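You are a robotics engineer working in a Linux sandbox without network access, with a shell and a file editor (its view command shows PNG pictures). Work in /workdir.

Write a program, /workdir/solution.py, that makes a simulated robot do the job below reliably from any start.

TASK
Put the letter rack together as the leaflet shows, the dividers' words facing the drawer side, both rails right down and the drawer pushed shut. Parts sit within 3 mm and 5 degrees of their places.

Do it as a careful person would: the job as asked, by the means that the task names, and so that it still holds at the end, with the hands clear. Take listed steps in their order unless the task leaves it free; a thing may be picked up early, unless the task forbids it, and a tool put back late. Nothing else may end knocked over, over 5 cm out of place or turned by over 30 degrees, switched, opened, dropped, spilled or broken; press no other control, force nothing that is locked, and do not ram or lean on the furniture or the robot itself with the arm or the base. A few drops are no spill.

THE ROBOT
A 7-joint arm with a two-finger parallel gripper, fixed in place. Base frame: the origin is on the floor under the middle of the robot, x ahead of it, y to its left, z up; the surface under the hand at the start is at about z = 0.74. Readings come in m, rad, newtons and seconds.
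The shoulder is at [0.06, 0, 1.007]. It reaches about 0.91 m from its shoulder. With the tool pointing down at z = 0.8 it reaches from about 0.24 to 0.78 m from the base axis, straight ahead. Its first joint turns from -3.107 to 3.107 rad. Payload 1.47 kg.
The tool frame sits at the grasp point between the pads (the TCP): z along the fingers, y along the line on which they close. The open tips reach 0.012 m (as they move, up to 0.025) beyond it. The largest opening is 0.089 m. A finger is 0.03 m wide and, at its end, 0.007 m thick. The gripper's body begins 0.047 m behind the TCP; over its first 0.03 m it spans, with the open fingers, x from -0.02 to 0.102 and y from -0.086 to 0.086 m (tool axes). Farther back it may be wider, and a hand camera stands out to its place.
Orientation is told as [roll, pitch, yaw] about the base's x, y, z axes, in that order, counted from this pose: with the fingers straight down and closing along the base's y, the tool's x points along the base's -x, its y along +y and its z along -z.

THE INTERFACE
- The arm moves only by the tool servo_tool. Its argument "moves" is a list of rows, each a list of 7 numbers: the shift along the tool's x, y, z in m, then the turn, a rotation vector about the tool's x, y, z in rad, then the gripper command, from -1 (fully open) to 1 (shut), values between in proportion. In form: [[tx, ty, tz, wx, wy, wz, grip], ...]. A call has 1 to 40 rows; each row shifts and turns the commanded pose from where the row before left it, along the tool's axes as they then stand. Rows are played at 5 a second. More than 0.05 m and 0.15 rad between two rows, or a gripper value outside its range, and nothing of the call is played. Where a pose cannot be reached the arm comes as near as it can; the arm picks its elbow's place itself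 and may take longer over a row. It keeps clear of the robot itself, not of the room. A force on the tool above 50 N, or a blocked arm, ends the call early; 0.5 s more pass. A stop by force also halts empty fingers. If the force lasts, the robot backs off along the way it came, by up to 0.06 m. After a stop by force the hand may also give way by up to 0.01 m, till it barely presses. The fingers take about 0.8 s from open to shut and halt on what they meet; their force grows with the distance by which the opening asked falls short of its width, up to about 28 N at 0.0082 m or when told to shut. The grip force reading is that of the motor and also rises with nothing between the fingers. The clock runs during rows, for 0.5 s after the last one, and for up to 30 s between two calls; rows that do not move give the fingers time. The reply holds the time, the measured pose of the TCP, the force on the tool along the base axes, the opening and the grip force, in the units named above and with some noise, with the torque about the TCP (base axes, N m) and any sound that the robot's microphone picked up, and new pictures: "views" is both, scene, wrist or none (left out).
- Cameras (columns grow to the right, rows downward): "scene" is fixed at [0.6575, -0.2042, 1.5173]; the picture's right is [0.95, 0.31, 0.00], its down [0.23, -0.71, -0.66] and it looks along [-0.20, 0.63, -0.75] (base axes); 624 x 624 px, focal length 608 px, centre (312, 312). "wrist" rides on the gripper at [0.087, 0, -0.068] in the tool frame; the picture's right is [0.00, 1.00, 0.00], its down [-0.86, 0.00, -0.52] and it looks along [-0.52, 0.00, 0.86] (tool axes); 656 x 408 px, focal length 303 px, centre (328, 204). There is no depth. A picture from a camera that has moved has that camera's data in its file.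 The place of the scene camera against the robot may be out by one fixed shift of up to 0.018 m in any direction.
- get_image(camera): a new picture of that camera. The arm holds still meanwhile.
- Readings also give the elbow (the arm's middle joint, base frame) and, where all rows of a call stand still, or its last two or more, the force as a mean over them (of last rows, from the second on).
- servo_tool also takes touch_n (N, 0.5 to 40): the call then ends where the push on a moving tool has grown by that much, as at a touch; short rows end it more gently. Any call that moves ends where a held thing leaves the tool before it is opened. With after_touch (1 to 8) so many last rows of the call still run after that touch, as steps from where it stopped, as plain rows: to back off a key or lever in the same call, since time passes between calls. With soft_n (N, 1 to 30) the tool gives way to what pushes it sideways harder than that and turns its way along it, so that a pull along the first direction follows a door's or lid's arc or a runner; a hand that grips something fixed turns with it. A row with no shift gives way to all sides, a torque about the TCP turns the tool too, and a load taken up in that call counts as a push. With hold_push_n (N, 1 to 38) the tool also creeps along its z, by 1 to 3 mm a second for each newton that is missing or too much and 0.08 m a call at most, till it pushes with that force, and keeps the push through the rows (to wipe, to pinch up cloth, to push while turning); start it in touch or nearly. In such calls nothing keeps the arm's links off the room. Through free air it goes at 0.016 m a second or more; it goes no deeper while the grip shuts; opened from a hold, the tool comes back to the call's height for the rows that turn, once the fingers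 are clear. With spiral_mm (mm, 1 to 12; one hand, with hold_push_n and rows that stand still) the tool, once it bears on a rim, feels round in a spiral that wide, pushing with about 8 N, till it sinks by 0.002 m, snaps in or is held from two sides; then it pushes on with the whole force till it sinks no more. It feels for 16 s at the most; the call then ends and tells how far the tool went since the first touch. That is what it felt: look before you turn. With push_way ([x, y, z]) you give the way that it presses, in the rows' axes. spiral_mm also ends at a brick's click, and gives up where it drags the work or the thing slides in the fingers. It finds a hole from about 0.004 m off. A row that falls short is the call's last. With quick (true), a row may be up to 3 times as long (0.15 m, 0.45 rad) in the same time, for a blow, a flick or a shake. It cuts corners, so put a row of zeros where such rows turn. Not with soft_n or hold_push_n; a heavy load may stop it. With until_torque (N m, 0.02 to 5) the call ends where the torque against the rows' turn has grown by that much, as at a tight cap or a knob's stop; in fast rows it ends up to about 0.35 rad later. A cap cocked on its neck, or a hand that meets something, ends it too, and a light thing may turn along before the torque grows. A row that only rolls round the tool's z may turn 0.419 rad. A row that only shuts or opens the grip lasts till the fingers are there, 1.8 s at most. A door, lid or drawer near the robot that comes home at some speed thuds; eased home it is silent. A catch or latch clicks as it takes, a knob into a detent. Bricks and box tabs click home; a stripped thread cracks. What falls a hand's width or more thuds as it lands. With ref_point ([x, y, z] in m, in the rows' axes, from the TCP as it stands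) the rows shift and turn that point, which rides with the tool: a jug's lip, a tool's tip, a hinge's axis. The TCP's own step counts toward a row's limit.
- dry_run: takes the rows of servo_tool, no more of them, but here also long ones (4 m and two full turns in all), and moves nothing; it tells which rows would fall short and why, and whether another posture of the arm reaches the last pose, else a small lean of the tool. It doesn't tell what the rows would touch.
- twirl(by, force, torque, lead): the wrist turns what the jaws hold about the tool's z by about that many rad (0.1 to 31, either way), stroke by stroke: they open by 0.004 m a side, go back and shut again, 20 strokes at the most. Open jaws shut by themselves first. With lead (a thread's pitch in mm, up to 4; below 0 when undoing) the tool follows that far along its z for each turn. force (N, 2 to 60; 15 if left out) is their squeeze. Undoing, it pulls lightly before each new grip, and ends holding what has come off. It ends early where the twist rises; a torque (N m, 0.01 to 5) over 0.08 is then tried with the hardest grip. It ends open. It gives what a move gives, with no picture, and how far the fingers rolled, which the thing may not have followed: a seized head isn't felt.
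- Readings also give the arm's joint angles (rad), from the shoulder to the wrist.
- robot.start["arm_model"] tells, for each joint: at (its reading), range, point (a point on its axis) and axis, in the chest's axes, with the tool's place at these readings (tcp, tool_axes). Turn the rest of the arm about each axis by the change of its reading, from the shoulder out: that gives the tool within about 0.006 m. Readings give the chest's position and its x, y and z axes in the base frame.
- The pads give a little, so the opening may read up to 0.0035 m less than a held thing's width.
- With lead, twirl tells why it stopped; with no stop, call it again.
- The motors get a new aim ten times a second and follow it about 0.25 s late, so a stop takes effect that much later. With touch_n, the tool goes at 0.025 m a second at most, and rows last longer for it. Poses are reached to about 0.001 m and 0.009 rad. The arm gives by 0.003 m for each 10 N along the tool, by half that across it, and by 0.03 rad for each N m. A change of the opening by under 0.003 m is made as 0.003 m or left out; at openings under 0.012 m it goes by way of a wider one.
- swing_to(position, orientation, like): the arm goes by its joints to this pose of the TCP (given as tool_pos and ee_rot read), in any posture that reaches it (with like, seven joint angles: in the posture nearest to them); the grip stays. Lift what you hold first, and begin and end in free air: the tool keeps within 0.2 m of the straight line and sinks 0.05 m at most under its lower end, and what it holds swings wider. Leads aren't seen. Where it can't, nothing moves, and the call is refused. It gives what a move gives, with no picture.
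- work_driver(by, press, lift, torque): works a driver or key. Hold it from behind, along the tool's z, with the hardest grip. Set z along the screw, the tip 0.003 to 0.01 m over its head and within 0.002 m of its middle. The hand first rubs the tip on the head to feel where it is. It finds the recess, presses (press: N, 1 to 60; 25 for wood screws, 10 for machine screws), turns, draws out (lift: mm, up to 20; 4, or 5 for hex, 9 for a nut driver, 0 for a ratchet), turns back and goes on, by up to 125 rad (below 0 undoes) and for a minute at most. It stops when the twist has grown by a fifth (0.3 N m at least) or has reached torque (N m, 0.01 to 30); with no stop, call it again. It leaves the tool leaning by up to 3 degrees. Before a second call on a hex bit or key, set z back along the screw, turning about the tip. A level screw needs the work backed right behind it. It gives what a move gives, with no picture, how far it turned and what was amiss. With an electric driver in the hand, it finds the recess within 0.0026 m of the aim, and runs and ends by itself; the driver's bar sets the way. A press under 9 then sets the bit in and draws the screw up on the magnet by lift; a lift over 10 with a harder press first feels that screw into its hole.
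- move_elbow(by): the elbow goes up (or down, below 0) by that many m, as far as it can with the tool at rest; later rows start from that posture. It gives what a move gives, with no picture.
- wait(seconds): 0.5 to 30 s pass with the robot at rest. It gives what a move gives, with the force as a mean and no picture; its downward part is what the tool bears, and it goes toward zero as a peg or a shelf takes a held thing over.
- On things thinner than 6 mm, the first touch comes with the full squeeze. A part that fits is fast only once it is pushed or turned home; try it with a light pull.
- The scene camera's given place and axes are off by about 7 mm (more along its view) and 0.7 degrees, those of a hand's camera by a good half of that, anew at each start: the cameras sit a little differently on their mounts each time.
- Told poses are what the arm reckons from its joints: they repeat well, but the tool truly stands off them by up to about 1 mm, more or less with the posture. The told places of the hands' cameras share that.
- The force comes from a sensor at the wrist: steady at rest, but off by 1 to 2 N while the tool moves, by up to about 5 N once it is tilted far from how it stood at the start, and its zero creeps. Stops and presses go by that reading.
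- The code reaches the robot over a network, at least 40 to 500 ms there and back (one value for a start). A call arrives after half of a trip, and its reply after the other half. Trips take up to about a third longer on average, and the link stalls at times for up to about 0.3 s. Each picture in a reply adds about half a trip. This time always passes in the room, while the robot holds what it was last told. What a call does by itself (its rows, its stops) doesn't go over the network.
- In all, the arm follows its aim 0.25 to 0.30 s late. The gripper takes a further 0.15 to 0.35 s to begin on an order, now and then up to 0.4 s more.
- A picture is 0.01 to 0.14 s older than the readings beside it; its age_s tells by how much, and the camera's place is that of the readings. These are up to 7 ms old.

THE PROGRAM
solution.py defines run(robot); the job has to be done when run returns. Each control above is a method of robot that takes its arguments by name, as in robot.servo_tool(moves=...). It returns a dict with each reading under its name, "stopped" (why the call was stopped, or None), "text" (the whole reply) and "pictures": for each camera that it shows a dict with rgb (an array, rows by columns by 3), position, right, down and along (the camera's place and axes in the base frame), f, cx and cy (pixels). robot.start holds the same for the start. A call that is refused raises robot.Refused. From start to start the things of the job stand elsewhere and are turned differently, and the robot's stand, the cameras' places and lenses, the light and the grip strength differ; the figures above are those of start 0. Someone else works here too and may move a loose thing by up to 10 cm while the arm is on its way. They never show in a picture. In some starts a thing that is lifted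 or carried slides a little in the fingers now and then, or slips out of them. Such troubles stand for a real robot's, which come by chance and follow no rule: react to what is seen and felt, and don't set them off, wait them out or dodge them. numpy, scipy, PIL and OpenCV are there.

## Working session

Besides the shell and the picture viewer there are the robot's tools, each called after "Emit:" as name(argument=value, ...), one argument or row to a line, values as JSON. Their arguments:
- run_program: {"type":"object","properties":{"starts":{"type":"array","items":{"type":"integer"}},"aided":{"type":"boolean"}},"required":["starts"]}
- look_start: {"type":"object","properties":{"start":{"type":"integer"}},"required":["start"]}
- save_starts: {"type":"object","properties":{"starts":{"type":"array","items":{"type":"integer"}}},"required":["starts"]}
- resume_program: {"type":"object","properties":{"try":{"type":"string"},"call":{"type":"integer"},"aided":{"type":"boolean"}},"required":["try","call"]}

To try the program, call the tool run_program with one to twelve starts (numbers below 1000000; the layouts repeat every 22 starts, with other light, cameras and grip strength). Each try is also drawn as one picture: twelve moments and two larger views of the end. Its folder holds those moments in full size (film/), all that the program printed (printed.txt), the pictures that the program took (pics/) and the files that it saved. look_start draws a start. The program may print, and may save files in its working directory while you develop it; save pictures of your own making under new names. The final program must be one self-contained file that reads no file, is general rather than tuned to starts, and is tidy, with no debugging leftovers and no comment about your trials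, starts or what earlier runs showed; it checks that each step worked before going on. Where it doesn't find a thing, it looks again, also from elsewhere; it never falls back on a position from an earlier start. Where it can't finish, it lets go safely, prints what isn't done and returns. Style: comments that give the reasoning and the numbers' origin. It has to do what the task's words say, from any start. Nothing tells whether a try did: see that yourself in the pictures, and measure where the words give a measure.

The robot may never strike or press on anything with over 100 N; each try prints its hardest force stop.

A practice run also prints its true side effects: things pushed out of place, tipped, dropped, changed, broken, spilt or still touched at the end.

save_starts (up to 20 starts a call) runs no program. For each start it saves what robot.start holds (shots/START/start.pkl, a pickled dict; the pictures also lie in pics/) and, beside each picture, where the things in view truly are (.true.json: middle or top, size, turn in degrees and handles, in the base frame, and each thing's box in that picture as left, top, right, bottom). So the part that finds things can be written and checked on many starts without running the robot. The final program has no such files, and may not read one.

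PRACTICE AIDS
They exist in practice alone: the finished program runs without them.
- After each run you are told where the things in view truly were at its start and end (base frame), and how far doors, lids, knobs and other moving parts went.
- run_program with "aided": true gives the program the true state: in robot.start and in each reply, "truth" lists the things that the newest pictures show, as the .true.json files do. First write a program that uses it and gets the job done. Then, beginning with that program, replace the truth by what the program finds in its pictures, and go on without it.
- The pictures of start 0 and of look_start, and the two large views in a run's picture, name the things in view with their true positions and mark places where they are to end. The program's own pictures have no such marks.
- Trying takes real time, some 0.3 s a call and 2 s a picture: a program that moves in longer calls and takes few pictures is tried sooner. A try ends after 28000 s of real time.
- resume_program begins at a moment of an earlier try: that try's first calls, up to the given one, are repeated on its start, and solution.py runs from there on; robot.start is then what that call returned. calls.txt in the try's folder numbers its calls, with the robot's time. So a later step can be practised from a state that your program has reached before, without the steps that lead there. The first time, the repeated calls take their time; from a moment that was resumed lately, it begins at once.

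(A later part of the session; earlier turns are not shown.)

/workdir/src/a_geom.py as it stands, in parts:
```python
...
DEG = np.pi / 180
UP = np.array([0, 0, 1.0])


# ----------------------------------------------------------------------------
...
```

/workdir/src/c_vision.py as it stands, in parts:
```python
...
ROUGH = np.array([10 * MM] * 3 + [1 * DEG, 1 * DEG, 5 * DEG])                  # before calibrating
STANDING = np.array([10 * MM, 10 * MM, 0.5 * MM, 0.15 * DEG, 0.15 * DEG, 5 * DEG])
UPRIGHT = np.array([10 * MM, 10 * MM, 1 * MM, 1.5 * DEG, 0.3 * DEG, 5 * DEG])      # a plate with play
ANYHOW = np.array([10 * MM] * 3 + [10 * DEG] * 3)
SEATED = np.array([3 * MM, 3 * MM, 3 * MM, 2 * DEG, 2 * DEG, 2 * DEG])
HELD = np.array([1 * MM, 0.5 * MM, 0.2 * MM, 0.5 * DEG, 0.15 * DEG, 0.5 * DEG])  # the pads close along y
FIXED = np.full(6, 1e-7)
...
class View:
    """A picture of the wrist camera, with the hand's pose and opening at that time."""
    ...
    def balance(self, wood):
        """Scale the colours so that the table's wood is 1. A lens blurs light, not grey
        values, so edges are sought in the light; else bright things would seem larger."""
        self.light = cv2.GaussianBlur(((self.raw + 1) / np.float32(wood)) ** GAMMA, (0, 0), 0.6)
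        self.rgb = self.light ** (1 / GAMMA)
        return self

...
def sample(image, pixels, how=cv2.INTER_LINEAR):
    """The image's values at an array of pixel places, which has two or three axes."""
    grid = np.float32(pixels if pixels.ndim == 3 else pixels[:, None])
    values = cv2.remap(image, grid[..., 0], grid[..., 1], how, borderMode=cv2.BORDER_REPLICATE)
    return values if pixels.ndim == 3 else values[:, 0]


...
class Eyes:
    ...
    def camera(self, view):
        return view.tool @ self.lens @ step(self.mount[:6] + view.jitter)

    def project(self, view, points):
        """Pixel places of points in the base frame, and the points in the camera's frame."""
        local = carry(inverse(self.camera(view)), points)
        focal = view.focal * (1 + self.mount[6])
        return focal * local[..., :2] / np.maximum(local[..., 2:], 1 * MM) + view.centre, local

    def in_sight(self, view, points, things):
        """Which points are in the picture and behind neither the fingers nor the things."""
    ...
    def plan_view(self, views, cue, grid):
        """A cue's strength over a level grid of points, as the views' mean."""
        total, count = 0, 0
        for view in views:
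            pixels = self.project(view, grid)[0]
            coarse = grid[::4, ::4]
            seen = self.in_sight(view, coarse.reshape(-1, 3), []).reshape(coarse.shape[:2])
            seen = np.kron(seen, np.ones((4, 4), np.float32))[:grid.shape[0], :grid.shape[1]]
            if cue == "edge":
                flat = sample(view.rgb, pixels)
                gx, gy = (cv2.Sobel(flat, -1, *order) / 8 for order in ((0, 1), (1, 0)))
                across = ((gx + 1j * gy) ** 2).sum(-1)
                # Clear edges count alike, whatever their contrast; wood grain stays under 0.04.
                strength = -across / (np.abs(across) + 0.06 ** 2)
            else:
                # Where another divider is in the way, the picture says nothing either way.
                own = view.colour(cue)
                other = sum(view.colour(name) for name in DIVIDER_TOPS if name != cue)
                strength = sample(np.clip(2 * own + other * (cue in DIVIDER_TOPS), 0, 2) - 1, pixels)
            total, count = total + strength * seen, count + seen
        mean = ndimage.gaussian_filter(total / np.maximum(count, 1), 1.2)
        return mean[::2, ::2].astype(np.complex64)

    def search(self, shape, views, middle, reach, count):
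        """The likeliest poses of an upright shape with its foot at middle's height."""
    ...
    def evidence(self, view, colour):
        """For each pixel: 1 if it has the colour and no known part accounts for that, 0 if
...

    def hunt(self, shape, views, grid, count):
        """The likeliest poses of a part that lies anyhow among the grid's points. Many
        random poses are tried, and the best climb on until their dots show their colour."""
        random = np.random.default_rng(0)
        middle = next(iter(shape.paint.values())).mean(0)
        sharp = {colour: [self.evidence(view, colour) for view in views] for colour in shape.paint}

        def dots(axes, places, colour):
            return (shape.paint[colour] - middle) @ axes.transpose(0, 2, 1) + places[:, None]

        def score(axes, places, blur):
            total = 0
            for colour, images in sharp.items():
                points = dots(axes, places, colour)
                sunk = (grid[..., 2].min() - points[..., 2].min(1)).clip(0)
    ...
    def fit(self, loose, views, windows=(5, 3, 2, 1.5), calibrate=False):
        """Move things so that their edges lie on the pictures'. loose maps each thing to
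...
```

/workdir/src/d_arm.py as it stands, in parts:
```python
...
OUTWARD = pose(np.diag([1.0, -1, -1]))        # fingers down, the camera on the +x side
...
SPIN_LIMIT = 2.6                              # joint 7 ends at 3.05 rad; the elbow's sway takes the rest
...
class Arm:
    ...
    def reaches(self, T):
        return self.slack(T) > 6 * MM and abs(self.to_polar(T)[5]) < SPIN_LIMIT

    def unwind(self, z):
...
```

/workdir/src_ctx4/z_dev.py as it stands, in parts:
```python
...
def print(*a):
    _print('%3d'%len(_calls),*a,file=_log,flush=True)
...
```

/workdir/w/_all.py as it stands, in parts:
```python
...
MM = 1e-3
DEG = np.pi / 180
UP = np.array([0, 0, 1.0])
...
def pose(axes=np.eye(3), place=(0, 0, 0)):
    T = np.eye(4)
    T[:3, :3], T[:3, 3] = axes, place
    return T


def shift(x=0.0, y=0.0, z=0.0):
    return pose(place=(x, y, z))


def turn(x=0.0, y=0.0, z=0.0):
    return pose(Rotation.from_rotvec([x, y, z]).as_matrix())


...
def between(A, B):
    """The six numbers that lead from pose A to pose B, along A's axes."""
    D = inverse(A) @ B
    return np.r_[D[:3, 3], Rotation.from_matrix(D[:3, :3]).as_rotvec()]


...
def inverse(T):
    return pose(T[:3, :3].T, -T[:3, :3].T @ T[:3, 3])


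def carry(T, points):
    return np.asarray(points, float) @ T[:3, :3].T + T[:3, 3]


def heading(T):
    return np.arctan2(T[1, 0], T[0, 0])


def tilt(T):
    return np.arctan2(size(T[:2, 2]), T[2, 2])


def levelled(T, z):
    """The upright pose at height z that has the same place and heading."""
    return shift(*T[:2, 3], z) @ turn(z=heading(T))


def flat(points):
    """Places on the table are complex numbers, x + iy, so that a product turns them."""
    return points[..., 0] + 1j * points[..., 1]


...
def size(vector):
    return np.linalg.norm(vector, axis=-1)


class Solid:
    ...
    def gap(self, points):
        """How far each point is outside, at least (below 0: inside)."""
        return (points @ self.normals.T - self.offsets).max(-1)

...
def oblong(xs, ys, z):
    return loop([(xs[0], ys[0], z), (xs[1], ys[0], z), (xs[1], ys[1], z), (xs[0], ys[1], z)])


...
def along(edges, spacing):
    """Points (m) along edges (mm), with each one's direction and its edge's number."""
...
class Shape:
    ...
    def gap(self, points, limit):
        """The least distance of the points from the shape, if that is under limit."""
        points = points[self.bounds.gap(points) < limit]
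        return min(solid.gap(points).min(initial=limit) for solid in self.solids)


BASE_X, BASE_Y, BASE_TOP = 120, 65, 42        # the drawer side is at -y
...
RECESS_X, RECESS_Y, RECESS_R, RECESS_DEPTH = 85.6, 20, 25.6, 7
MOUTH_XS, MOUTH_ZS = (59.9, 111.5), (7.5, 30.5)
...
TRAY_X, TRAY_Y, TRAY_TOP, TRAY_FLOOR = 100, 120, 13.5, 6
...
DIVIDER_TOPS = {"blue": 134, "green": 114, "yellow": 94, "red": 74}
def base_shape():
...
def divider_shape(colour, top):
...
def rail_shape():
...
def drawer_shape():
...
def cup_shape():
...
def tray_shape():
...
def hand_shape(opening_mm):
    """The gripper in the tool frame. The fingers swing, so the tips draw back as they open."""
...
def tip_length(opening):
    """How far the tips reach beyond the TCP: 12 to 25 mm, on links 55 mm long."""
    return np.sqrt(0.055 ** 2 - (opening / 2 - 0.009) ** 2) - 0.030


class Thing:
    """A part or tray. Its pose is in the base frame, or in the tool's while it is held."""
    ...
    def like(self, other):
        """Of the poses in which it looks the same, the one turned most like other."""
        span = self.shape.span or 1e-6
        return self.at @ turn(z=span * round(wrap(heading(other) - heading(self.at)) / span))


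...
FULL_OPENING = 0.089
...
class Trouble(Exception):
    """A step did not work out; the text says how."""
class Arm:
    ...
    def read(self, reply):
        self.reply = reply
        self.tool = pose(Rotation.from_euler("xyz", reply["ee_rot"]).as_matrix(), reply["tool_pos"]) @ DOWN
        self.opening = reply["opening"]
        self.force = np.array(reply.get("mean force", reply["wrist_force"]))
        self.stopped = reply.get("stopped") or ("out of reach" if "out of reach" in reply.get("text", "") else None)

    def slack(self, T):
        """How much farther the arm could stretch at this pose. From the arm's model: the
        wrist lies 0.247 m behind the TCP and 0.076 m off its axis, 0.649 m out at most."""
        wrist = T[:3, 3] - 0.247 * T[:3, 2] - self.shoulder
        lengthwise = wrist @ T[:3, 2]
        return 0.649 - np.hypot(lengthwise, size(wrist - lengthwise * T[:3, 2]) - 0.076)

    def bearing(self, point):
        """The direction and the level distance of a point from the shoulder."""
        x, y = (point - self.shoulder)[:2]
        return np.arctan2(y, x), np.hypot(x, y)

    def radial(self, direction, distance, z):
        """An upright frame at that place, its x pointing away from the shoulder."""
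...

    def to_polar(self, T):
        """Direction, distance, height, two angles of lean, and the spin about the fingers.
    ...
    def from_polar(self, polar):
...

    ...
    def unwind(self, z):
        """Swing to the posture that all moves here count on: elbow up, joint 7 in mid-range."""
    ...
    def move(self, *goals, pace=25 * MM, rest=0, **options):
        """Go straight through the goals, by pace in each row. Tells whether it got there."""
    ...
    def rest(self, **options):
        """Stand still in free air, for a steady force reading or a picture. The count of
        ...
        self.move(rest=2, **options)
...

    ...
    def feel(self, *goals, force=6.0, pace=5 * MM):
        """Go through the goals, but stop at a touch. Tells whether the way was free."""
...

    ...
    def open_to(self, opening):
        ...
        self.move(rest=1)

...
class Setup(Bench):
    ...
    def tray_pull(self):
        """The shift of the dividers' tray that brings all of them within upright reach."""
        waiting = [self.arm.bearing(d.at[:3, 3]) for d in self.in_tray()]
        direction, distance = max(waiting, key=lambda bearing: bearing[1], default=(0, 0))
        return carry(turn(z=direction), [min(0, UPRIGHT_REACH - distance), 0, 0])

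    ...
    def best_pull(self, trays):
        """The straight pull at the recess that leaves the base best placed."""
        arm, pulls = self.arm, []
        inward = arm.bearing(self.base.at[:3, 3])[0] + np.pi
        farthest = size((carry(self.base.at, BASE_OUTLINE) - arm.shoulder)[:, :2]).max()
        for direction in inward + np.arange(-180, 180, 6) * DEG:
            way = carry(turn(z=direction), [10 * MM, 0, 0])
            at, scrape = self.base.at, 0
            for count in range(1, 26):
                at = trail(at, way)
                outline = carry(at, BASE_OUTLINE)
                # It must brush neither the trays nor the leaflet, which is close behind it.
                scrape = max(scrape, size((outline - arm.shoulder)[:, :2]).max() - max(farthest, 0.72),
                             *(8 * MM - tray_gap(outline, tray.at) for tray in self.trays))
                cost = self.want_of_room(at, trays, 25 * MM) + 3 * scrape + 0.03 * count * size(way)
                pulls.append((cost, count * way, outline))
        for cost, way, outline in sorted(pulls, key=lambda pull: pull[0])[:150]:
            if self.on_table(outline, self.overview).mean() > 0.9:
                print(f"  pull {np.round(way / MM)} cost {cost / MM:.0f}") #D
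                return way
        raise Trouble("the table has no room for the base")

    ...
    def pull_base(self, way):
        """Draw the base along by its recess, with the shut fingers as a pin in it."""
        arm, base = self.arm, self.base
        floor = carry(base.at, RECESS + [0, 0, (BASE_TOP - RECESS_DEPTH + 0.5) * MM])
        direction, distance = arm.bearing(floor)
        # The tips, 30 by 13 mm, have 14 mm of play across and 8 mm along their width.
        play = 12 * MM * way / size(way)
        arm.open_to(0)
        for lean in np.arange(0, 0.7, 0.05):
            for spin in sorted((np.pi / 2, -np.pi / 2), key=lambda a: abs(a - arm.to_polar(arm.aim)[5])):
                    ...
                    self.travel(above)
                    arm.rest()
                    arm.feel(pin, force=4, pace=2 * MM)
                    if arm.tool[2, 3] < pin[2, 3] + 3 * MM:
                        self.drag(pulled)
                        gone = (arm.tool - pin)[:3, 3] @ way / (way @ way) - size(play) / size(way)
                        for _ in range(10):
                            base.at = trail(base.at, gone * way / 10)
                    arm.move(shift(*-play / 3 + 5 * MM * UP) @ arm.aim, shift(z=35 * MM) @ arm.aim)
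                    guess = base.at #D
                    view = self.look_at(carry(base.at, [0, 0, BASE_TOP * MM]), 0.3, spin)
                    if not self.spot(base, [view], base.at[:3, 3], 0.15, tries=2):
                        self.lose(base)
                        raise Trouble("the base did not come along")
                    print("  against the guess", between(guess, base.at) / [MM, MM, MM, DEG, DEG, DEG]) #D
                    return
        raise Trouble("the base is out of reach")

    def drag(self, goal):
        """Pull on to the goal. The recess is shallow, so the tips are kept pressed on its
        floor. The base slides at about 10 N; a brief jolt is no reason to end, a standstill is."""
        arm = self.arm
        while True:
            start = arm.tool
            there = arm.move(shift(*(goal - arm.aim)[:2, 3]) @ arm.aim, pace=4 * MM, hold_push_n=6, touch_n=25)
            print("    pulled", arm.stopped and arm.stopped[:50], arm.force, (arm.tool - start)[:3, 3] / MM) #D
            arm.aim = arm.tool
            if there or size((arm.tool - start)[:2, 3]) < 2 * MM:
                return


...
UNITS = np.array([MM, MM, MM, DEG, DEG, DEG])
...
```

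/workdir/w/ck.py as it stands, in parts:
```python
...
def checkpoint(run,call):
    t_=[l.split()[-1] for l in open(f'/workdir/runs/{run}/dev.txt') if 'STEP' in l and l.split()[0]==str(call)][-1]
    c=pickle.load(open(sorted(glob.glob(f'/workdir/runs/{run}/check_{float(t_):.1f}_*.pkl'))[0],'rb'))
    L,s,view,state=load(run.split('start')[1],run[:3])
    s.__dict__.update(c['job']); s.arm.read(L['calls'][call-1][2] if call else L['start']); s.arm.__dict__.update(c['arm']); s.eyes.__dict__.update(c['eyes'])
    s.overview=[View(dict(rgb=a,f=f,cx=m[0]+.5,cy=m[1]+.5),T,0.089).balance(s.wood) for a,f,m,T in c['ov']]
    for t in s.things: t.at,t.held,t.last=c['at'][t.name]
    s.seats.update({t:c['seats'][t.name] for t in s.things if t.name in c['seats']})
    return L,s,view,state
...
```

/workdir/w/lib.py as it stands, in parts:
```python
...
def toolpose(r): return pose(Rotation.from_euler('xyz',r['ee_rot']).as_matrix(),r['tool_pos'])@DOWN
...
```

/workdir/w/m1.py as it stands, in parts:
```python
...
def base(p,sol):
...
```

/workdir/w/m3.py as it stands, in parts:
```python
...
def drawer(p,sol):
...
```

View /workdir/w/o.png

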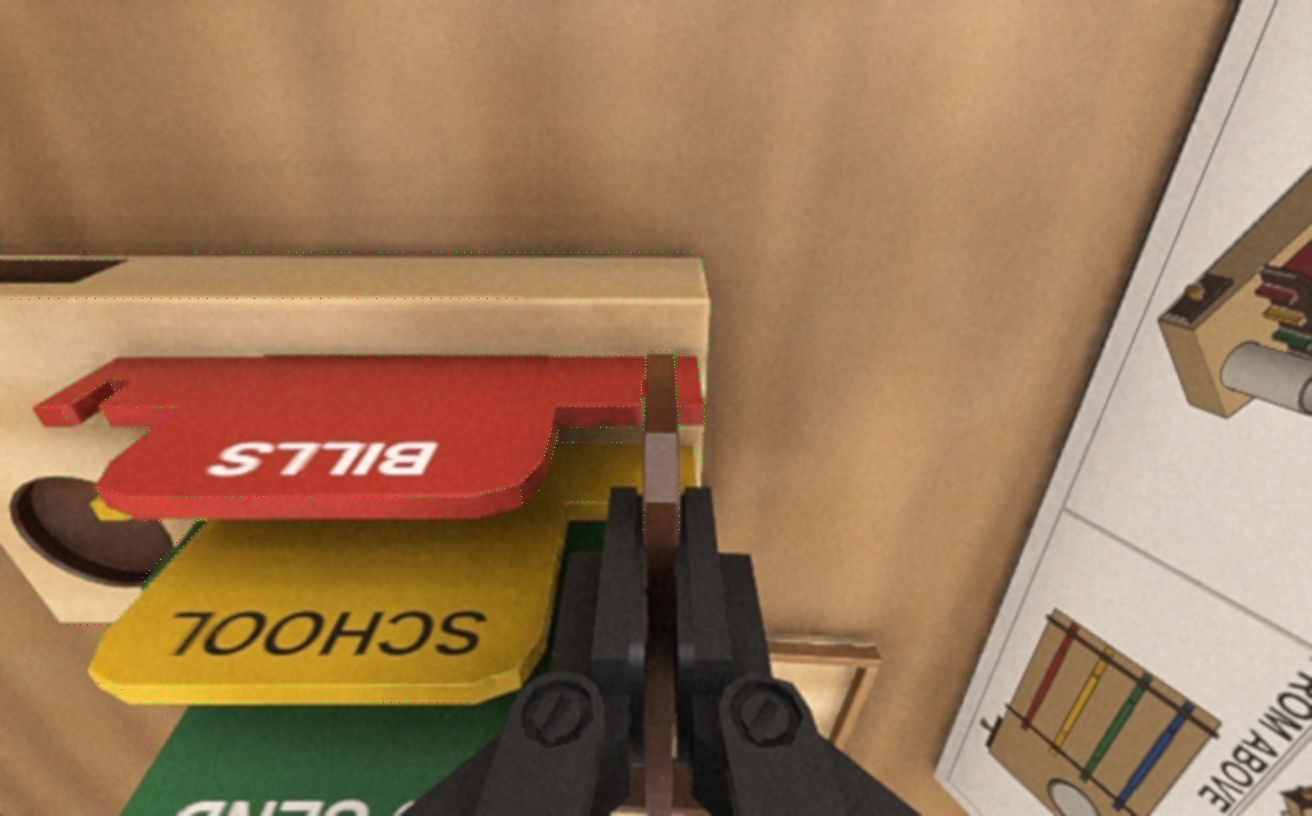

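```bash
cd /workdir && python - <<'E'
p='src/c_vision.py'; s=open(p).read()
s=s.replace('''    def hunt(self, shape, views, grid, count):
        """The likeliest poses of a part that lies anyhow among the grid's points. Many
        random poses are tried, and the best climb on until their dots show their colour."""
        random = np.random.default_rng(0)
        middle = next(iter(shape.paint.values())).mean(0)
        sharp = {colour: [self.evidence(view, colour) for view in views] for colour in shape.paint}
''','''    def hunt(self, shape, views, masks, grid, count):
        """The likeliest poses of a part that lies anyhow among the grid's points. Many
        random poses are tried, and the best climb on until their dots show their colour.
        The masks tell which pixels of each view may count for a pose."""
        random = np.random.default_rng(0)
        middle = next(iter(shape.paint.values())).mean(0)
        sharp = {colour: [np.minimum(self.evidence(view, colour), mask) for view, mask in zip(views, masks)]
                 for colour in shape.paint}
''')
s=s.replace('''ANYHOW = np.array([10 * MM] * 3 + [10 * DEG] * 3)
''','''ANYHOW = np.array([10 * MM] * 3 + [10 * DEG] * 3)
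AGAIN = np.array([2 * MM, 2 * MM, 0.5 * MM, 0.15 * DEG, 0.15 * DEG, 0.5 * DEG])    # from another posture
''')
s=s.replace("flat = sample(view.rgb, pixels)\n                gx, gy = (cv2.Sobel(flat,","plan = sample(view.rgb, pixels)\n                gx, gy = (cv2.Sobel(plan,")
s+='''

PITCH = 5 * MM                                # the grid of the table's map


class Floor:
    """A map of the table's top, less the leaflet and whatever else lies there."""

    def __init__(self, eyes, views, middle):
        self.eyes = eyes
        line = np.arange(-0.65, 0.65, PITCH)
        self.points = np.stack(np.meshgrid(line, line, [0.0], indexing="ij"), -1)[:, :, 0] + middle
        votes = np.zeros(self.points.shape[:2])
        for view in views:
            seen = eyes.in_sight(view, self.points.reshape(-1, 3), eyes.things).reshape(votes.shape)
            votes += seen * (sample(view.colour("wood"), eyes.project(view, self.points)[0]) - 0.5)
        under = self.under([(t.at, t.shape) for t in eyes.things if t.at is not None])
        # Things hide a strip round their feet, and shadows leave small gaps.
        self.top = ndimage.binary_closing((votes > 0) | ndimage.binary_dilation(under, iterations=4), iterations=3)

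    def under(self, bodies):
        """The cells that lie under the bodies, which are poses with shapes."""
        cells = np.zeros(self.points.shape[:2], np.uint8)
        for place, shape in bodies:
            corners = (carry(place, shape.bounds.corners) - self.points[0, 0])[:, 1::-1] / PITCH
            cv2.fillConvexPoly(cells, cv2.convexHull(np.int32(corners.round())), 1)
        return cells > 0

    def room(self, bodies):
        """A function that tells how far places are from the bodies and from the top's edges."""
        free = self.top & ~self.under(bodies)
        distance = PITCH * (ndimage.distance_transform_edt(free) - ndimage.distance_transform_edt(~free))

        def at(places):
            cells = (places - flat(self.points[0, 0])) / PITCH
            return ndimage.map_coordinates(distance, [cells.real, cells.imag], order=1, mode="nearest")
        return at

    def mask(self, view):
        """The pixels that have the top behind them; the room's floor is as brown as a rail."""
        corner = inverse(self.eyes.camera(view)) @ shift(*self.points[0, 0])
        lens = np.array([[view.focal, 0, view.centre[0]], [0, view.focal, view.centre[1]], [0, 0, 1]])
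        return cv2.warpPerspective(np.float32(self.top), lens @ corner[:3, [1, 0, 3]] * [PITCH, PITCH, 1],
                                   view.raw.shape[1::-1])

    def space(self, middle, reach):
        """Points over the top round middle, up to the height of a divider on its end."""
        near = self.top & (size((self.points - middle)[..., :2]) < reach)
        return self.points[near][:30000, None] + np.arange(1, 160, 6)[:, None] * MM * UP
'''
open(p,'w').write(s)
E
cat > src/e_bench.py <<'E'


# ----------------------------------------------------------------------------
# The bench: what stands where, how to find it, and how to get round it.
# ----------------------------------------------------------------------------

TABLE = 0.74                                  # the table's height, as the task gives it
RACK_TOP = 0.175                              # the tallest divider ends 164 mm above it
HIGH = TABLE + 0.35                           # where the hand may swing freely
TOPPLED = 6 * DEG                             # a standing divider has up to 3 degrees of play

# An edge fit finds a thing from 2 or 3 mm off; these starts widen that to 10 mm.
ROUND_ABOUT = [shift()] + [shift(radius * MM * np.cos(angle), radius * MM * np.sin(angle))
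                           for radius, count in ((4, 6), (8, 12))
                           for angle in np.arange(count) * 2 * np.pi / count]


class Bench:
    def __init__(self, robot):
        self.arm = Arm(robot)
        self.eyes = Eyes(robot.start["pictures"]["wrist"], self.arm.tool)
        self.wood = self.floor = None
        self.table = TABLE
        # The scene camera is aimed at the work, which tells where to look first.
        scene = robot.start["pictures"]["scene"]
        way = np.array(scene["along"])
        self.ahead = self.arm.bearing(scene["position"] + way * (TABLE - scene["position"][2]) / way[2])[0]
        self.middle = self.arm.radial(self.ahead, 0.55, TABLE)[:3, 3]

        rail, tray = rail_shape(), tray_shape()
        self.base = Thing("base", base_shape())
        self.dividers = [Thing(f"{colour} divider", divider_shape(colour, top))
                         for colour, top in DIVIDER_TOPS.items()]
        self.rails = [Thing("first rail", rail), Thing("second rail", rail)]
        self.drawer = Thing("drawer", drawer_shape())
        self.cup = Thing("pen cup", cup_shape())
        self.trays = [Thing("divider tray", tray), Thing("fittings tray", tray)]
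        self.parts = [*self.dividers, *self.rails, self.drawer, self.cup]         # in the leaflet's order
        self.things = self.eyes.things = [self.base, *self.parts, *self.trays]
        self.seats = self.base.riders         # the parts that are in their places
        self.waiting = {}                     # the dividers that are in their tray, with their poses on it
        self.read = set()                     # the dividers whose words are known to be on the -y face
        self.bumped = False                   # whether things may have moved unseen
        self.askew = False                    # whether the load may have moved in the fingers

    @property
    def load(self):
        return next((part for part in self.parts if part.held), None)

    def lose(self, thing):
        """Note that a thing has to be looked for, round the place where it was."""
        if thing.at is not None:
            thing.last = thing.place(self.arm.tool)[:3, 3]
        thing.at, thing.held = None, False
        self.read.discard(thing)

    def standing(self, spare=()):
        """The things that are known to be on the table, but for the spared ones."""
        return [t for t in self.things if t.at is not None and not t.held and t not in spare]

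    # -- getting about --------------------------------------------------------

    def room(self, tool, opening, spare=(), limit=20 * MM):
        """The least gap between the hand with its load and all else but the spared things."""
        moving = [(tool, hand_shape(round(opening / MM)))]
        moving += [(tool @ t.at, t.shape) for t in self.things if t.held and t not in spare]
        for place, shape in moving:
            limit = min(limit, carry(place, shape.skin)[:, 2].min() - self.table)
            for thing in self.standing(spare):
                relative = inverse(thing.at) @ place
                limit = thing.shape.gap(carry(relative, shape.skin), limit)
                limit = shape.gap(carry(inverse(relative), thing.shape.skin), limit)
        return limit

    def lowest(self, tool):
        """The height over the table of the lowest point of the hand and its load."""
        shapes = [(tool, hand_shape(0))] + [(tool @ t.at, t.shape) for t in self.things if t.held]
        return min(carry(place, shape.skin)[:, 2].min() for place, shape in shapes) - self.table

    def raised(self, polar, z):
        """The same polar pose at another height, drawn in until it is within reach."""
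        polar = np.r_[polar[:2], z, polar[3:]]
        while self.arm.slack(self.arm.from_polar(polar)) < 6 * MM and polar[1] > 0.3:
            polar[1] -= 5 * MM
        return polar

    def within_reach(self, T):
        polar = self.arm.to_polar(T)
        return self.arm.from_polar(self.raised(polar, polar[2]))

    def routes(self, start, end, levels):
        """Ways between two polar poses: at each level direct, or round a corner."""
        for level in levels:
            up, down = self.raised(start, max(level, start[2])), self.raised(end, max(level, end[2]))
            for turning, drawing in ((0.5, 0.5), (0.7, 0), (1, 0), (0.3, 1), (0, 1)):
                corner = up + (down - up) * [turning, drawing, 1, 0.5, 0.5, drawing]
                stops = [start, up, self.raised(corner, max(up[2], down[2])), down, end]
                path = []
                for a, b in zip(stops, stops[1:]):
                    # Rows of 25 mm or 0.12 rad at most, the arc round the shoulder included.
                    count = int(np.ceil(size((b - a) * [0.7, 1, 1, 0.25, 0.25, 0.22]) / 0.025))
                    path += [self.arm.from_polar(a + (b - a) * (k + 1) / count) for k in range(count)]
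                yield path

    def route(self, goal):
        """A free way to a pose. Things may have been moved unseen, so the empty hand goes
        far only above everything. A load is carried no higher than it has to be."""
        arm = self.arm
        change = between(arm.aim, goal)
        level = min(arm.aim[2, 3], goal[2, 3])
        far = size(change[:3]) > 0.13 or size(change[3:]) > 0.5
        if far and not self.load or self.bumped or any(thing.at is None for thing in self.things):
            level = max(T[2, 3] + RACK_TOP + 5 * MM - self.lowest(T) for T in (arm.aim, goal))
        # A load that has slid may hang 25 mm lower than is known.
        margin = (45 if self.load and self.askew else 20) * MM
        ends = [(T, self.room(T, arm.opening, limit=margin) - 1.5 * MM) for T in (arm.aim, goal)]

        def free(T):
            """The ends may be tight; from there on the gap has to grow."""
            needed = min(margin, *(room + 0.3 * size((T - end)[:2, 3]) for end, room in ends))
            return arm.slack(T) > 2 * MM and self.room(T, arm.opening, limit=margin) >= needed

        for path in self.routes(arm.to_polar(arm.aim), arm.to_polar(goal), level + 0.003 * np.arange(10) ** 2):
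            if all(map(free, path)):
                return path
        raise Trouble("there is no free way for the hand")

    def travel(self, goal):
        """Go to a pose. Down among the things, or with a load, the hand feels its way."""
        arm = self.arm
        for wary, stretch in groupby(self.route(goal), lambda T: bool(self.load) or self.lowest(T) < RACK_TOP):
            if not (arm.feel(*stretch, force=8, pace=35 * MM) if wary else arm.move(*stretch, pace=35 * MM)):
                self.bumped = "left the tool" not in arm.stopped
                raise Trouble(f"the hand was stopped on its way ({arm.stopped})")

    def rise(self):
        """Go straight up, out of everything's way."""
        self.arm.move(self.within_reach(shift(z=max(0, HIGH - self.arm.aim[2, 3])) @ self.arm.aim))

    # -- looking --------------------------------------------------------------

    def look(self):
        self.arm.rest(views="wrist")
        view = View(self.arm.reply["pictures"]["wrist"], self.arm.tool, self.arm.opening)
        return view if self.wood is None else view.balance(self.wood)

    def viewpoint(self, point, distance, spin, lean):
        """The tool's pose that has the point in the picture, clear of the fingers and their
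        load. They lean outward by lean, or by as much more as the reach demands."""
        direction, out = self.arm.bearing(point)
        in_hand = carry(self.eyes.lens, distance * np.array([0.45 * bool(self.load), -0.1, 1]))
        for extra in np.arange(0, 0.9, 0.05):
            goal = self.arm.from_polar([direction, out, point[2], 0, -lean - extra, spin]) @ shift(*-in_hand)
            if self.arm.slack(goal) > 20 * MM:
                break
        return self.within_reach(shift(z=max(0, RACK_TOP + 5 * MM - self.lowest(goal))) @ goal)

    def look_at(self, point, distance, spin=0.0, lean=0.0):
        self.travel(self.viewpoint(point, distance, spin, lean))
        return self.look()

    def look_from(self, point, distance, side):
        """A picture of a point, with the camera as far to one side of it as it can get."""
        goals = [self.viewpoint(point, distance, spin, lean)
                 for spin in np.arange(-2.4, 2.5, 0.3) for lean in (0, 0.2)]
        goals = [T for T in goals if self.arm.bearing(T[:3, 3])[1] > 0.27]
        self.travel(max(goals, key=lambda T: (T @ self.eyes.lens)[:3, 3] @ side))
        return self.look()

    def look_round(self, point, distance, spins):
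        """Pictures of a point from several sides, beginning with the nearest."""
        spin = self.arm.to_polar(self.arm.aim)[5]
        return [self.look_at(point, distance, each) for each in sorted(spins, reverse=bool(spin > 0))]

    def survey(self, distance=0.68):
        """Three pictures of the table, side by side, from high enough to clear all on it."""
        start = self.arm.bearing(self.arm.tool[:3, 3])[0]
        views = []
        for offset in sorted((-0.5, 0.0, 0.5), reverse=bool(start > self.ahead)):
            point = self.arm.radial(self.ahead + offset, distance, self.table)[:3, 3]
            views.append(self.look_at(point, 0.44, lean=0.6))
        if self.wood is None:
            # The middle rows of these pictures show mostly bare table.
            self.wood = np.median(np.concatenate([v.raw[200:300, 220:440].reshape(-1, 3) for v in views]), 0)
        return [view.balance(self.wood) for view in views]

    # -- finding --------------------------------------------------------------

    def footings(self, thing):
        """The heights (mm) at which a thing may stand, its usual one first."""
        if thing not in self.parts:
            return [0]
        return [TRAY_FLOOR + (thing in self.dividers), 0, BASE_TOP - RECESS_DEPTH]

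    def leeway(self, thing):
        if tilt(thing.at) > TOPPLED:
            return ANYHOW / 3
        return UPRIGHT if thing in self.dividers + self.rails else STANDING

    def upright_guesses(self, thing, views, middle, reach, footings, tries=3):
        """Poses, with their scores, in which a thing may stand round middle."""
        twins = [t for t in self.standing([thing]) if t.shape is thing.shape]
        guesses = []
        for footing in footings:
            level = np.r_[middle[:2], self.table + footing * MM]
            for place, score in self.eyes.search(thing.shape, views, level, reach, tries + len(twins)):
                if score > 0.2 and all(size(place[:2, 3] - twin.at[:2, 3]) > 15 * MM for twin in twins):
                    guesses.append((place, score))
        # Dividers hide much of the base, but the first of them tells where it is.
        for rider, seat in list(thing.riders.items())[:1]:
            for place, score in self.upright_guesses(rider, views, middle, reach + 0.06, [seat[2, 3] / MM], 1):
                guesses += [(place @ turn(z=flip) @ inverse(seat), score) for flip in (0, np.pi)]
        return guesses

    def all_guesses(self, thing, views, middle, reach):
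        """The same for a thing that may also have fallen, the likeliest first."""
        guesses = self.upright_guesses(thing, views, middle, reach, self.footings(thing))
        if thing in self.parts:
            masks = [self.floor.mask(view) for view in views]
            guesses += self.eyes.hunt(thing.shape, views, masks, self.floor.space(middle, reach), 4)
        return sorted(guesses, key=lambda guess: -guess[1])

    def confirm(self, thing, views, guesses, leeway=None):
        """Fit each guess to the edges and keep the best, if it is good. True finds have
        shares of 0.7 and more and scores from 0.4; false ones stay under half of that."""
        before, found = thing.at, []
        for thing.at, score in guesses:
            loose = {thing: self.leeway(thing) if leeway is None else leeway}
            share = self.eyes.fit(loose, views, (6, 4, 3, 2, 1.5))[0]
            found.append((score * share, share, thing.at))
        merit, share, thing.at = max(found, key=lambda entry: entry[0], default=(0, 0, None))
        print(f"  confirm {thing.name}: {np.round(sorted(m for m, *_ in found)[:-5:-1], 2)} {share:.2f}") #D
        if merit < (0.3 if thing is self.base else 0.22) or share < 0.5:
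            thing.at = before
            return False
        return True

    def spot(self, thing, views, middle, reach, tries=3, leeway=None):
        """Search the views for a thing that stands as usual round middle."""
        guesses = self.upright_guesses(thing, views, middle, reach, self.footings(thing)[:1], tries)
        return self.confirm(thing, views, guesses, leeway)

    def measure(self, thing, views, leeway, enough, starts=ROUND_ABOUT):
        """Fit a thing from its known pose and, while too few edges agree, from poses round
        about it. Gives the share of those that agree."""
        known, found = thing.at, []
        for start in starts:
            thing.at = known @ start
            share = self.eyes.fit({thing: leeway}, views)[0]
            # Each doubt of the known pose has to be earned.
            found.append((share - 0.1 * bool(found), share, thing.at))
            if share > enough:
                break
        _, share, thing.at = max(found, key=lambda entry: entry[0])
        print(f"    measure {thing.name} {share:.2f} ({len(found)}: {found[0][1]:.2f})", between(known, thing.at) / UNITS) #D
        return share

    def calibrate(self, views):
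        """Find how the camera sits on the hand from views of the base from all round."""
        leeway = STANDING + [0, 0, 2 * MM, 0, 0, 0]
        self.base.at = levelled(self.base.at, TABLE)
        share = self.eyes.fit({self.base: leeway}, views, (10, 8, 6, 4, 3, 2, 1.5, 1.5), calibrate=True)[0]
        print(f"  calibrate {share:.2f} {np.round(self.eyes.mount / MM, 1)} table {self.base.at[2, 3]:.4f}") #D
        if share < 0.7:
            self.eyes.mount = np.zeros(7)
            self.lose(self.base)
            raise Trouble("the pictures of the base do not agree")
        self.table = self.middle[2] = self.base.at[2, 3]

    def find_all(self):
        """Find the base, calibrate the camera on it, then find the trays and what they hold."""
        self.arm.unwind(HIGH)
        views = self.survey()
        if not any(self.spot(self.base, [view], self.middle, 0.35, 2, ROUGH)
                   for view in (views[1], views[0], views[2])):
            views = self.survey(0.55)
            if not any(self.spot(self.base, [view], self.middle, 0.45, 3, ROUGH) for view in views):
                raise Trouble("the base is not to be seen")
        rounds = self.look_round(carry(self.base.at, [0, 0, BASE_TOP * MM]), 0.34, (-1.9, 0, 1.9))
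        self.calibrate(views + rounds)
        # Seen from the robot, the dividers are left of the base, the other parts right.
        direction = self.arm.bearing(self.base.at[:3, 3])[0]
        left, right = (self.arm.radial(direction + side, 0.66, self.table)[:3, 3] for side in (0.5, -0.5))
        tray = self.trays[1]
        # In the second round it is known what hides what.
        for thing in [tray, *self.parts] * 2:
            if thing.at is None:
                inside = thing not in self.dividers and tray.at is not None
                thing.last = left if thing in self.dividers else tray.at[:3, 3] if inside else right
                self.spot(thing, views, thing.last, 0.16 if inside else 0.25)
        self.floor = Floor(self.eyes, views + rounds, self.middle)

    def hints(self, thing):
        """Where to look for a lost thing: where it was, then where a survey suggests."""
        points = [thing.last]
        yield thing.last
        for place, _ in self.all_guesses(thing, self.survey(0.6), self.middle, 0.5):
            if len(points) < 3 and all(size((place[:3, 3] - point)[:2]) > 0.08 for point in points):
                points.append(place[:3, 3])
                yield points[-1]

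    def find(self, thing):
        if not self.load:
            self.arm.open_to(FULL_OPENING)
        for point in self.hints(thing):
            views = self.look_round(np.r_[point[:2], self.table + 30 * MM], 0.36, (-1.8, 0, 1.8))
            guesses = self.all_guesses(thing, views, point, 0.2)
            if self.confirm(thing, views, guesses, ANYHOW if thing in self.parts else STANDING):
                break
        else:
            raise Trouble(f"the {thing.name} is not to be seen")
        print(f"  found {thing.name}", (thing.at[:3, 3] - thing.last) / MM, (thing.at[2, 3] - self.table) / MM, tilt(thing.at) / DEG) #D
        if tilt(thing.at) < TOPPLED / 2:
            thing.at = levelled(thing.at, thing.at[2, 3])
        if thing in self.waiting:
            self.follow(thing)

    def face_robot(self, part):
        """Of a flat part's two like poses, take the one whose -y side is toward the robot."""
        if part.at[:2, 1] @ (part.at[:2, 3] - self.arm.shoulder[:2]) < 0:
            part.at = part.at @ turn(z=np.pi)

    def in_tray(self, divider):
        """Whether a divider stands at the height of its tray's grooves."""
        return tilt(divider.at) < TOPPLED and abs((divider.at[2, 3] - self.table) / MM - TRAY_FLOOR - 1) < 3.5

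    def place_tray(self):
        """The dividers' tray hardly shows against the table, but it lies under their row,
        with its middle 12 mm behind theirs."""
        row = [divider for divider in self.dividers if self.in_tray(divider)] or self.dividers
        self.face_robot(row[0])
        middle = np.mean([divider.at[:2, 3] for divider in row], 0)
        tray = self.trays[0]
        tray.at = shift(*middle, self.table) @ turn(z=heading(row[0].at)) @ shift(y=12 * MM)
        self.waiting = {divider: inverse(tray.at) @ divider.at for divider in row}

    def follow(self, divider):
        """A divider that has moved but still stands in its groove has taken the tray along."""
        tray = self.trays[0]
        expected = tray.at @ self.waiting[divider]
        if not self.in_tray(divider):
            del self.waiting[divider]
        elif size((divider.at - expected)[:2, 3]) > 10 * MM:
            tray.at = levelled(divider.like(expected) @ inverse(self.waiting[divider]), self.table)
            self.bumped = True

    def review(self):
        """Look whether all things still are where they were."""
        if not self.load:
            self.rise()
            self.arm.unwind(HIGH)
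        views = self.survey(0.62)
        self.bumped = False
        for thing in self.standing([*self.seats, self.trays[0]]):
            if self.measure(thing, views, self.leeway(thing), 0.6) < 0.55:
                self.lose(thing)
E
```

```text
(no output)
```

```bash
cd /workdir && python - <<'E'
p='src/c_vision.py'; s=open(p).read()
s=s.replace('''        near = self.top & (size((self.points - middle)[..., :2]) < reach)
        return self.points[near][:30000, None] + np.arange(1, 160, 6)[:, None] * MM * UP
''','''        near = self.points[self.top & (size((self.points - middle)[..., :2]) < reach)]
        return near[::1 + len(near) // 10000, None] + np.arange(1, 160, 6)[:, None] * MM * UP
''')
open(p,'w').write(s)
p='src/a_geom.py'; s=open(p).read()
s=s.replace('''UP = np.array([0, 0, 1.0])
''','''UP = np.array([0, 0, 1.0])
UNITS = np.array([MM, MM, MM, DEG, DEG, DEG])
''')
open(p,'w').write(s)
p='src/d_arm.py'; s=open(p).read()
s=s.replace('''        return self.slack(T) > 6 * MM and abs(self.to_polar(T)[5]) < SPIN_LIMIT
''','''        """Whether the arm is neither stretched out, nor folded up, nor wound up at a pose."""
        return (self.slack(T) > 6 * MM and self.bearing(carry(T, [0, 0, -0.247]))[1] > 0.15
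                and abs(self.to_polar(T)[5]) < SPIN_LIMIT - 0.25 * tilt(T @ OUTWARD))
''')
open(p,'w').write(s)
E
cat > src/f_job.py <<'E'


# ----------------------------------------------------------------------------
# Step 1: the base must stand within easy reach, with room for the drawer.
# ----------------------------------------------------------------------------

UPRIGHT_REACH = 0.695                         # how far out a divider can be lifted upright
RECESS = np.array([RECESS_X, RECESS_Y, 0]) * MM
MOUTH_X = sum(MOUTH_XS) / 2


def floor_plan(xs, ys):
    """An oblong's corners and points along its sides, as places counted from the recess."""
    sides = oblong(xs, ys, 0)
    return flat(np.vstack([along(sides, 30)[0], np.array(sides)[:, 0] * MM]) - RECESS)


BASE_PLAN = floor_plan((-BASE_X, BASE_X), (-BASE_Y, BASE_Y))
# The floor space of the whole drawer in front of its opening, with a finger on each side.
DRAWER_PLAN = floor_plan((MOUTH_X - 48, MOUTH_X + 48), (-BASE_Y - 108, -BASE_Y))


def trail(facing, way):
    """Where the base's x points after its recess was drawn along a short way. It swings
    like a trailer; 0.1 m is the mean arm of the friction under it."""
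    lever = facing * flat(RECESS)
    return facing * np.exp(1j * (lever.conj() * way).imag / (0.1 ** 2 + abs(lever) ** 2))


class Setup(Bench):
    def __init__(self, robot):
        super().__init__(robot)
        self.pulls = 0

    def tray_pull(self):
        """The shift of the dividers' tray that brings all of them within upright reach."""
        bearings = [self.arm.bearing(divider.at[:3, 3]) for divider in self.waiting]
        direction, distance = max(bearings, key=lambda bearing: bearing[1], default=(0, 0))
        return carry(turn(z=direction), [min(0, UPRIGHT_REACH - distance), 0, 0])

    def room_for_base(self, tray_shift):
        """The free floor, if the dividers' tray is also to go that way."""
        bodies = [(t.at, t.shape) for t in self.standing([self.base, *self.seats])]
        return self.floor.room(bodies + [(shift(*tray_shift) @ self.trays[0].at, self.trays[0].shape)])

    def base_place(self):
        """The recess's place and the base's direction, as arrays of one."""
        return flat(carry(self.base.at, [RECESS])), np.exp([1j * heading(self.base.at)])

    def want_of_room(self, recess, facing, room, margin):
        """By how much (m) places for the base fall short of what the other steps need."""
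        body, way = (recess[:, None] + facing[:, None] * plan for plan in (BASE_PLAN, DRAWER_PLAN))
        shoulder = flat(self.arm.shoulder)
        out = abs(way - shoulder)
        # Beyond 0.58 m the leaning hand is near the end of its reach, and the upright one
        # beyond 0.72 m; inside 0.22 m the arm is folded too tightly.
        wants = [abs(body.mean(1) - shoulder) - 0.58, out.max(1) - 0.72, 0.22 - out.min(1),
                 10 * MM - room(body).min(1), 10 * MM - room(way).min(1)]
        # The wrist cannot turn far enough to put the drawer in from the far side.
        away = np.angle(1j * facing / (way.mean(1) - shoulder))
        wants.append(0.1 * (abs(away) - SPIN_LIMIT + 0.2))
        return sum((want + margin).clip(0) for want in wants)

    def cramped(self):
        # A place that was good enough to begin with is not given up for a small want.
        margin = -8 * MM * bool(self.seats)
        return self.want_of_room(*self.base_place(), self.room_for_base(self.tray_pull()), margin)[0] > 0

    def plan_pull(self):
        """The first of the fewest straight pulls that bring the base to a roomy place."""
        now, then = self.room_for_base(np.zeros(3)), self.room_for_base(self.tray_pull())
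        recess, facing = self.base_place()
        tight = min(now(recess + facing * BASE_PLAN).min(), 12 * MM) - 3 * MM
        first, gone, best = np.zeros(1, complex), np.zeros(1), (np.inf, 0)
        ways = 10 * MM * np.exp(1j * np.arange(24) * 15 * DEG)
        for number in range(4):
            way = np.tile(ways, len(recess))
            recess, facing, first, gone = (each.repeat(len(ways)) for each in (recess, facing, first, gone))
            # Pushed backward, a trailer swings out to either side.
            clear, ends = abs(np.angle(way / facing / flat(RECESS))) < 125 * DEG, []
            for count in range(1, 17):
                recess, facing, gone = recess + way, trail(facing, way), gone + abs(way)
                # The swing is known to about 3 degrees, so the gap has to grow on the way.
                gap = now(recess[:, None] + facing[:, None] * BASE_PLAN).min(1)
                clear &= gap > (tight + 0.08 * gone).clip(max=15 * MM)
                if count % 2 == 0:
                    ends.append([each[clear] for each in (recess, facing, first if number else count * way, gone)])
            recess, facing, first, gone = map(np.concatenate, zip(*ends))
            cost = self.want_of_room(recess, facing, then, 20 * MM) + 0.02 * gone + 5 * MM * number
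            # Of ends that are much alike only the best goes on to a further pull.
            order = np.argsort(cost)
            kinds = np.round(recess[order] / 0.02) + 1000 * np.round(np.angle(facing[order]) / 0.15)
            order = order[np.sort(np.unique(kinds, return_index=True)[1])[:400]]
            recess, facing, first, gone = (each[order] for each in (recess, facing, first, gone))
            if len(order) and cost[order[0]] < best[0]:
                best = cost[order[0]], first[0]
                print(f"  pull {number + 1}: {np.round(first[0] / MM)} cost {best[0] / MM:.0f} gone {gone[0] / MM:.0f}") #D
            if best[0] < 5 * MM * (number + 2):
                break
        if best[1] == 0:
            raise Trouble("the table has no room for the base")
        return np.array([best[1].real, best[1].imag, 0])

    def bring_base(self):
        """Draw the base along by its recess, with the shut fingers as a pin in it."""
        arm, base = self.arm, self.base
        self.pulls += 1
        way = self.plan_pull()
        # The tips, 30 by 13 mm, have 14 mm of play across and 8 mm along their width.
        play = 12 * MM * way / size(way)
        pin = self.pin_for(way + play)
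        arm.open_to(0)
        self.travel(shift(z=25 * MM) @ pin)
        arm.rest()
        touched = not arm.feel(shift(z=-5 * MM) @ pin, force=4, pace=2 * MM)
        print("  pin", touched, (arm.tool[2, 3] - pin[2, 3]) / MM) #D
        if not touched or abs(arm.tool[2, 3] - pin[2, 3]) > RECESS_DEPTH / 2 * MM:
            self.lose(base)
            raise Trouble("the fingers did not find the base's recess")
        self.drag(shift(*way + play) @ pin)
        way = way * ((arm.tool - pin)[:3, 3] - play) @ way / (way @ way) * way / size(way) ** 2 * 0 + way * (((arm.tool - pin)[:3, 3] - play) @ way / (way @ way))
        recess, facing = self.base_place()
        for _ in range(10):
            recess, facing = recess + flat(way) / 10, trail(facing, flat(way) / 10)
        base.at = shift(*way) @ base.at @ shift(*RECESS) @ turn(z=np.angle(facing[0]) - heading(base.at)) @ shift(*-RECESS)
        arm.move(shift(*-play / 3 + 5 * MM * UP) @ arm.aim, shift(z=35 * MM) @ arm.aim)
        guess = base.at #D
        view = self.look_at(carry(base.at, [0, 0, BASE_TOP * MM]), 0.3, arm.to_polar(arm.aim)[5])
        if not self.spot(base, [view], base.at[:3, 3], 0.15, 2):
            self.lose(base)
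            raise Trouble("the base did not come along")
        print("  against the guess", between(guess, base.at) / UNITS) #D

    def pin_for(self, way):
        """The most upright pose with the shut tips on the recess's floor that can go that way."""
        arm = self.arm
        floor = carry(self.base.at, RECESS + (BASE_TOP - RECESS_DEPTH) * MM * UP)
        for lean in np.arange(0, 0.7, 0.05):
            for spin in sorted((np.pi / 2, -np.pi / 2), key=lambda a: abs(a - arm.to_polar(arm.aim)[5])):
                pin = arm.from_polar([*arm.bearing(floor), floor[2], 0, -lean, spin])
                # Of leaning tips, the edge of one finger comes down first.
                pin = shift(z=6.5 * MM * np.sin(lean)) @ pin @ shift(z=-tip_length(0))
                starts = [shift(z=25 * MM) @ pin, pin]
                path = [shift(*share * way) @ pin for share in np.linspace(0, 1, 8)]
                if (all(arm.reaches(T) for T in starts + path)
                        and all(self.room(T, 0, [self.base]) > 5 * MM for T in starts)
                        and all(self.room(T, 0, [self.base, *self.seats]) > 8 * MM for T in path)):
                    return pin
        raise Trouble("the base is out of reach")

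    def drag(self, goal):
        """Pull on to the goal. The recess is shallow, so the tips are kept pressed on its
        floor. The base slides at about 10 N; a brief jolt is no reason to end, a standstill is."""
        arm = self.arm
        while True:
            start = arm.tool
            there = arm.move(shift(*(goal - arm.aim)[:2, 3]) @ arm.aim, pace=4 * MM, hold_push_n=6, touch_n=25)
            print("    pulled", arm.stopped and arm.stopped[:20], arm.force, (arm.tool - start)[:3, 3] / MM) #D
            arm.aim = arm.tool
            if there or size((arm.tool - start)[:2, 3]) < 2 * MM or abs((arm.tool - goal)[2, 3]) > 5 * MM:
                return
E
python - <<'E'
p='/workdir/src/f_job.py'; s=open(p).read()
a=s.index("        way = way * ((arm.tool"); b=s.index("        arm.move(shift(*-play / 3")
s=s[:a]+'''        gone = ((arm.tool - pin)[:3, 3] - play) * [1, 1, 0]
        for _ in range(10):
            facing = np.exp(1j * heading(base.at))
            swing = turn(z=np.angle(trail(facing, flat(gone) / 10) / facing))
            base.at = shift(*gone / 10) @ base.at @ shift(*RECESS) @ swing @ shift(*-RECESS)
'''+s[b:]
open(p,'w').write(s)
E
grep -h "STEP bring" -A3 /workdir/runs/018_*/dev.txt | grep -c pull; cd /workdir/w; cat > q.py <<'E'
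from ck import *
import re
for d in sorted(glob.glob('/workdir/runs/018_*')):
    L=pickle.load(open(d+'/log.pkl','rb'))
    for i,(n,k,r) in enumerate(L['calls']):
        if 'hold_push_n' in k and 'hold_push_n' not in L['calls'][i-1][1]:
            f=[f for f in L['fits'] if f['call']<=i][-1]; B=f['after']['base'][0]
            out=[]
            for j in (i-1,i):
                T=toolpose(L['calls'][j][2]); out.append(round((carry(T,hand_shape(0).skin)[:,2].min()-B[2,3])*1e3,1))
            print(d[-7:],i,out,round(tilt(T@OUTWARD),2),bool(L['calls'][i-1][2]['stopped']))
E
sed -i 's/^    L,s,view,state=load/    L,s,view,state=load/' ck.py; python - <<'E'
import re
p='/workdir/w/lib.py'; s=open(p).read()
print(s[:200])
E
```

```text
44
import sys,glob,time
src=''.join(open(f).read() for f in sorted(glob.glob('/workdir/src/[a-y]_*.py')))
exec(compile(src,'/workdir/w/_all.py','exec')); open('/workdir/w/_all.py','w').write(src)
import 
```

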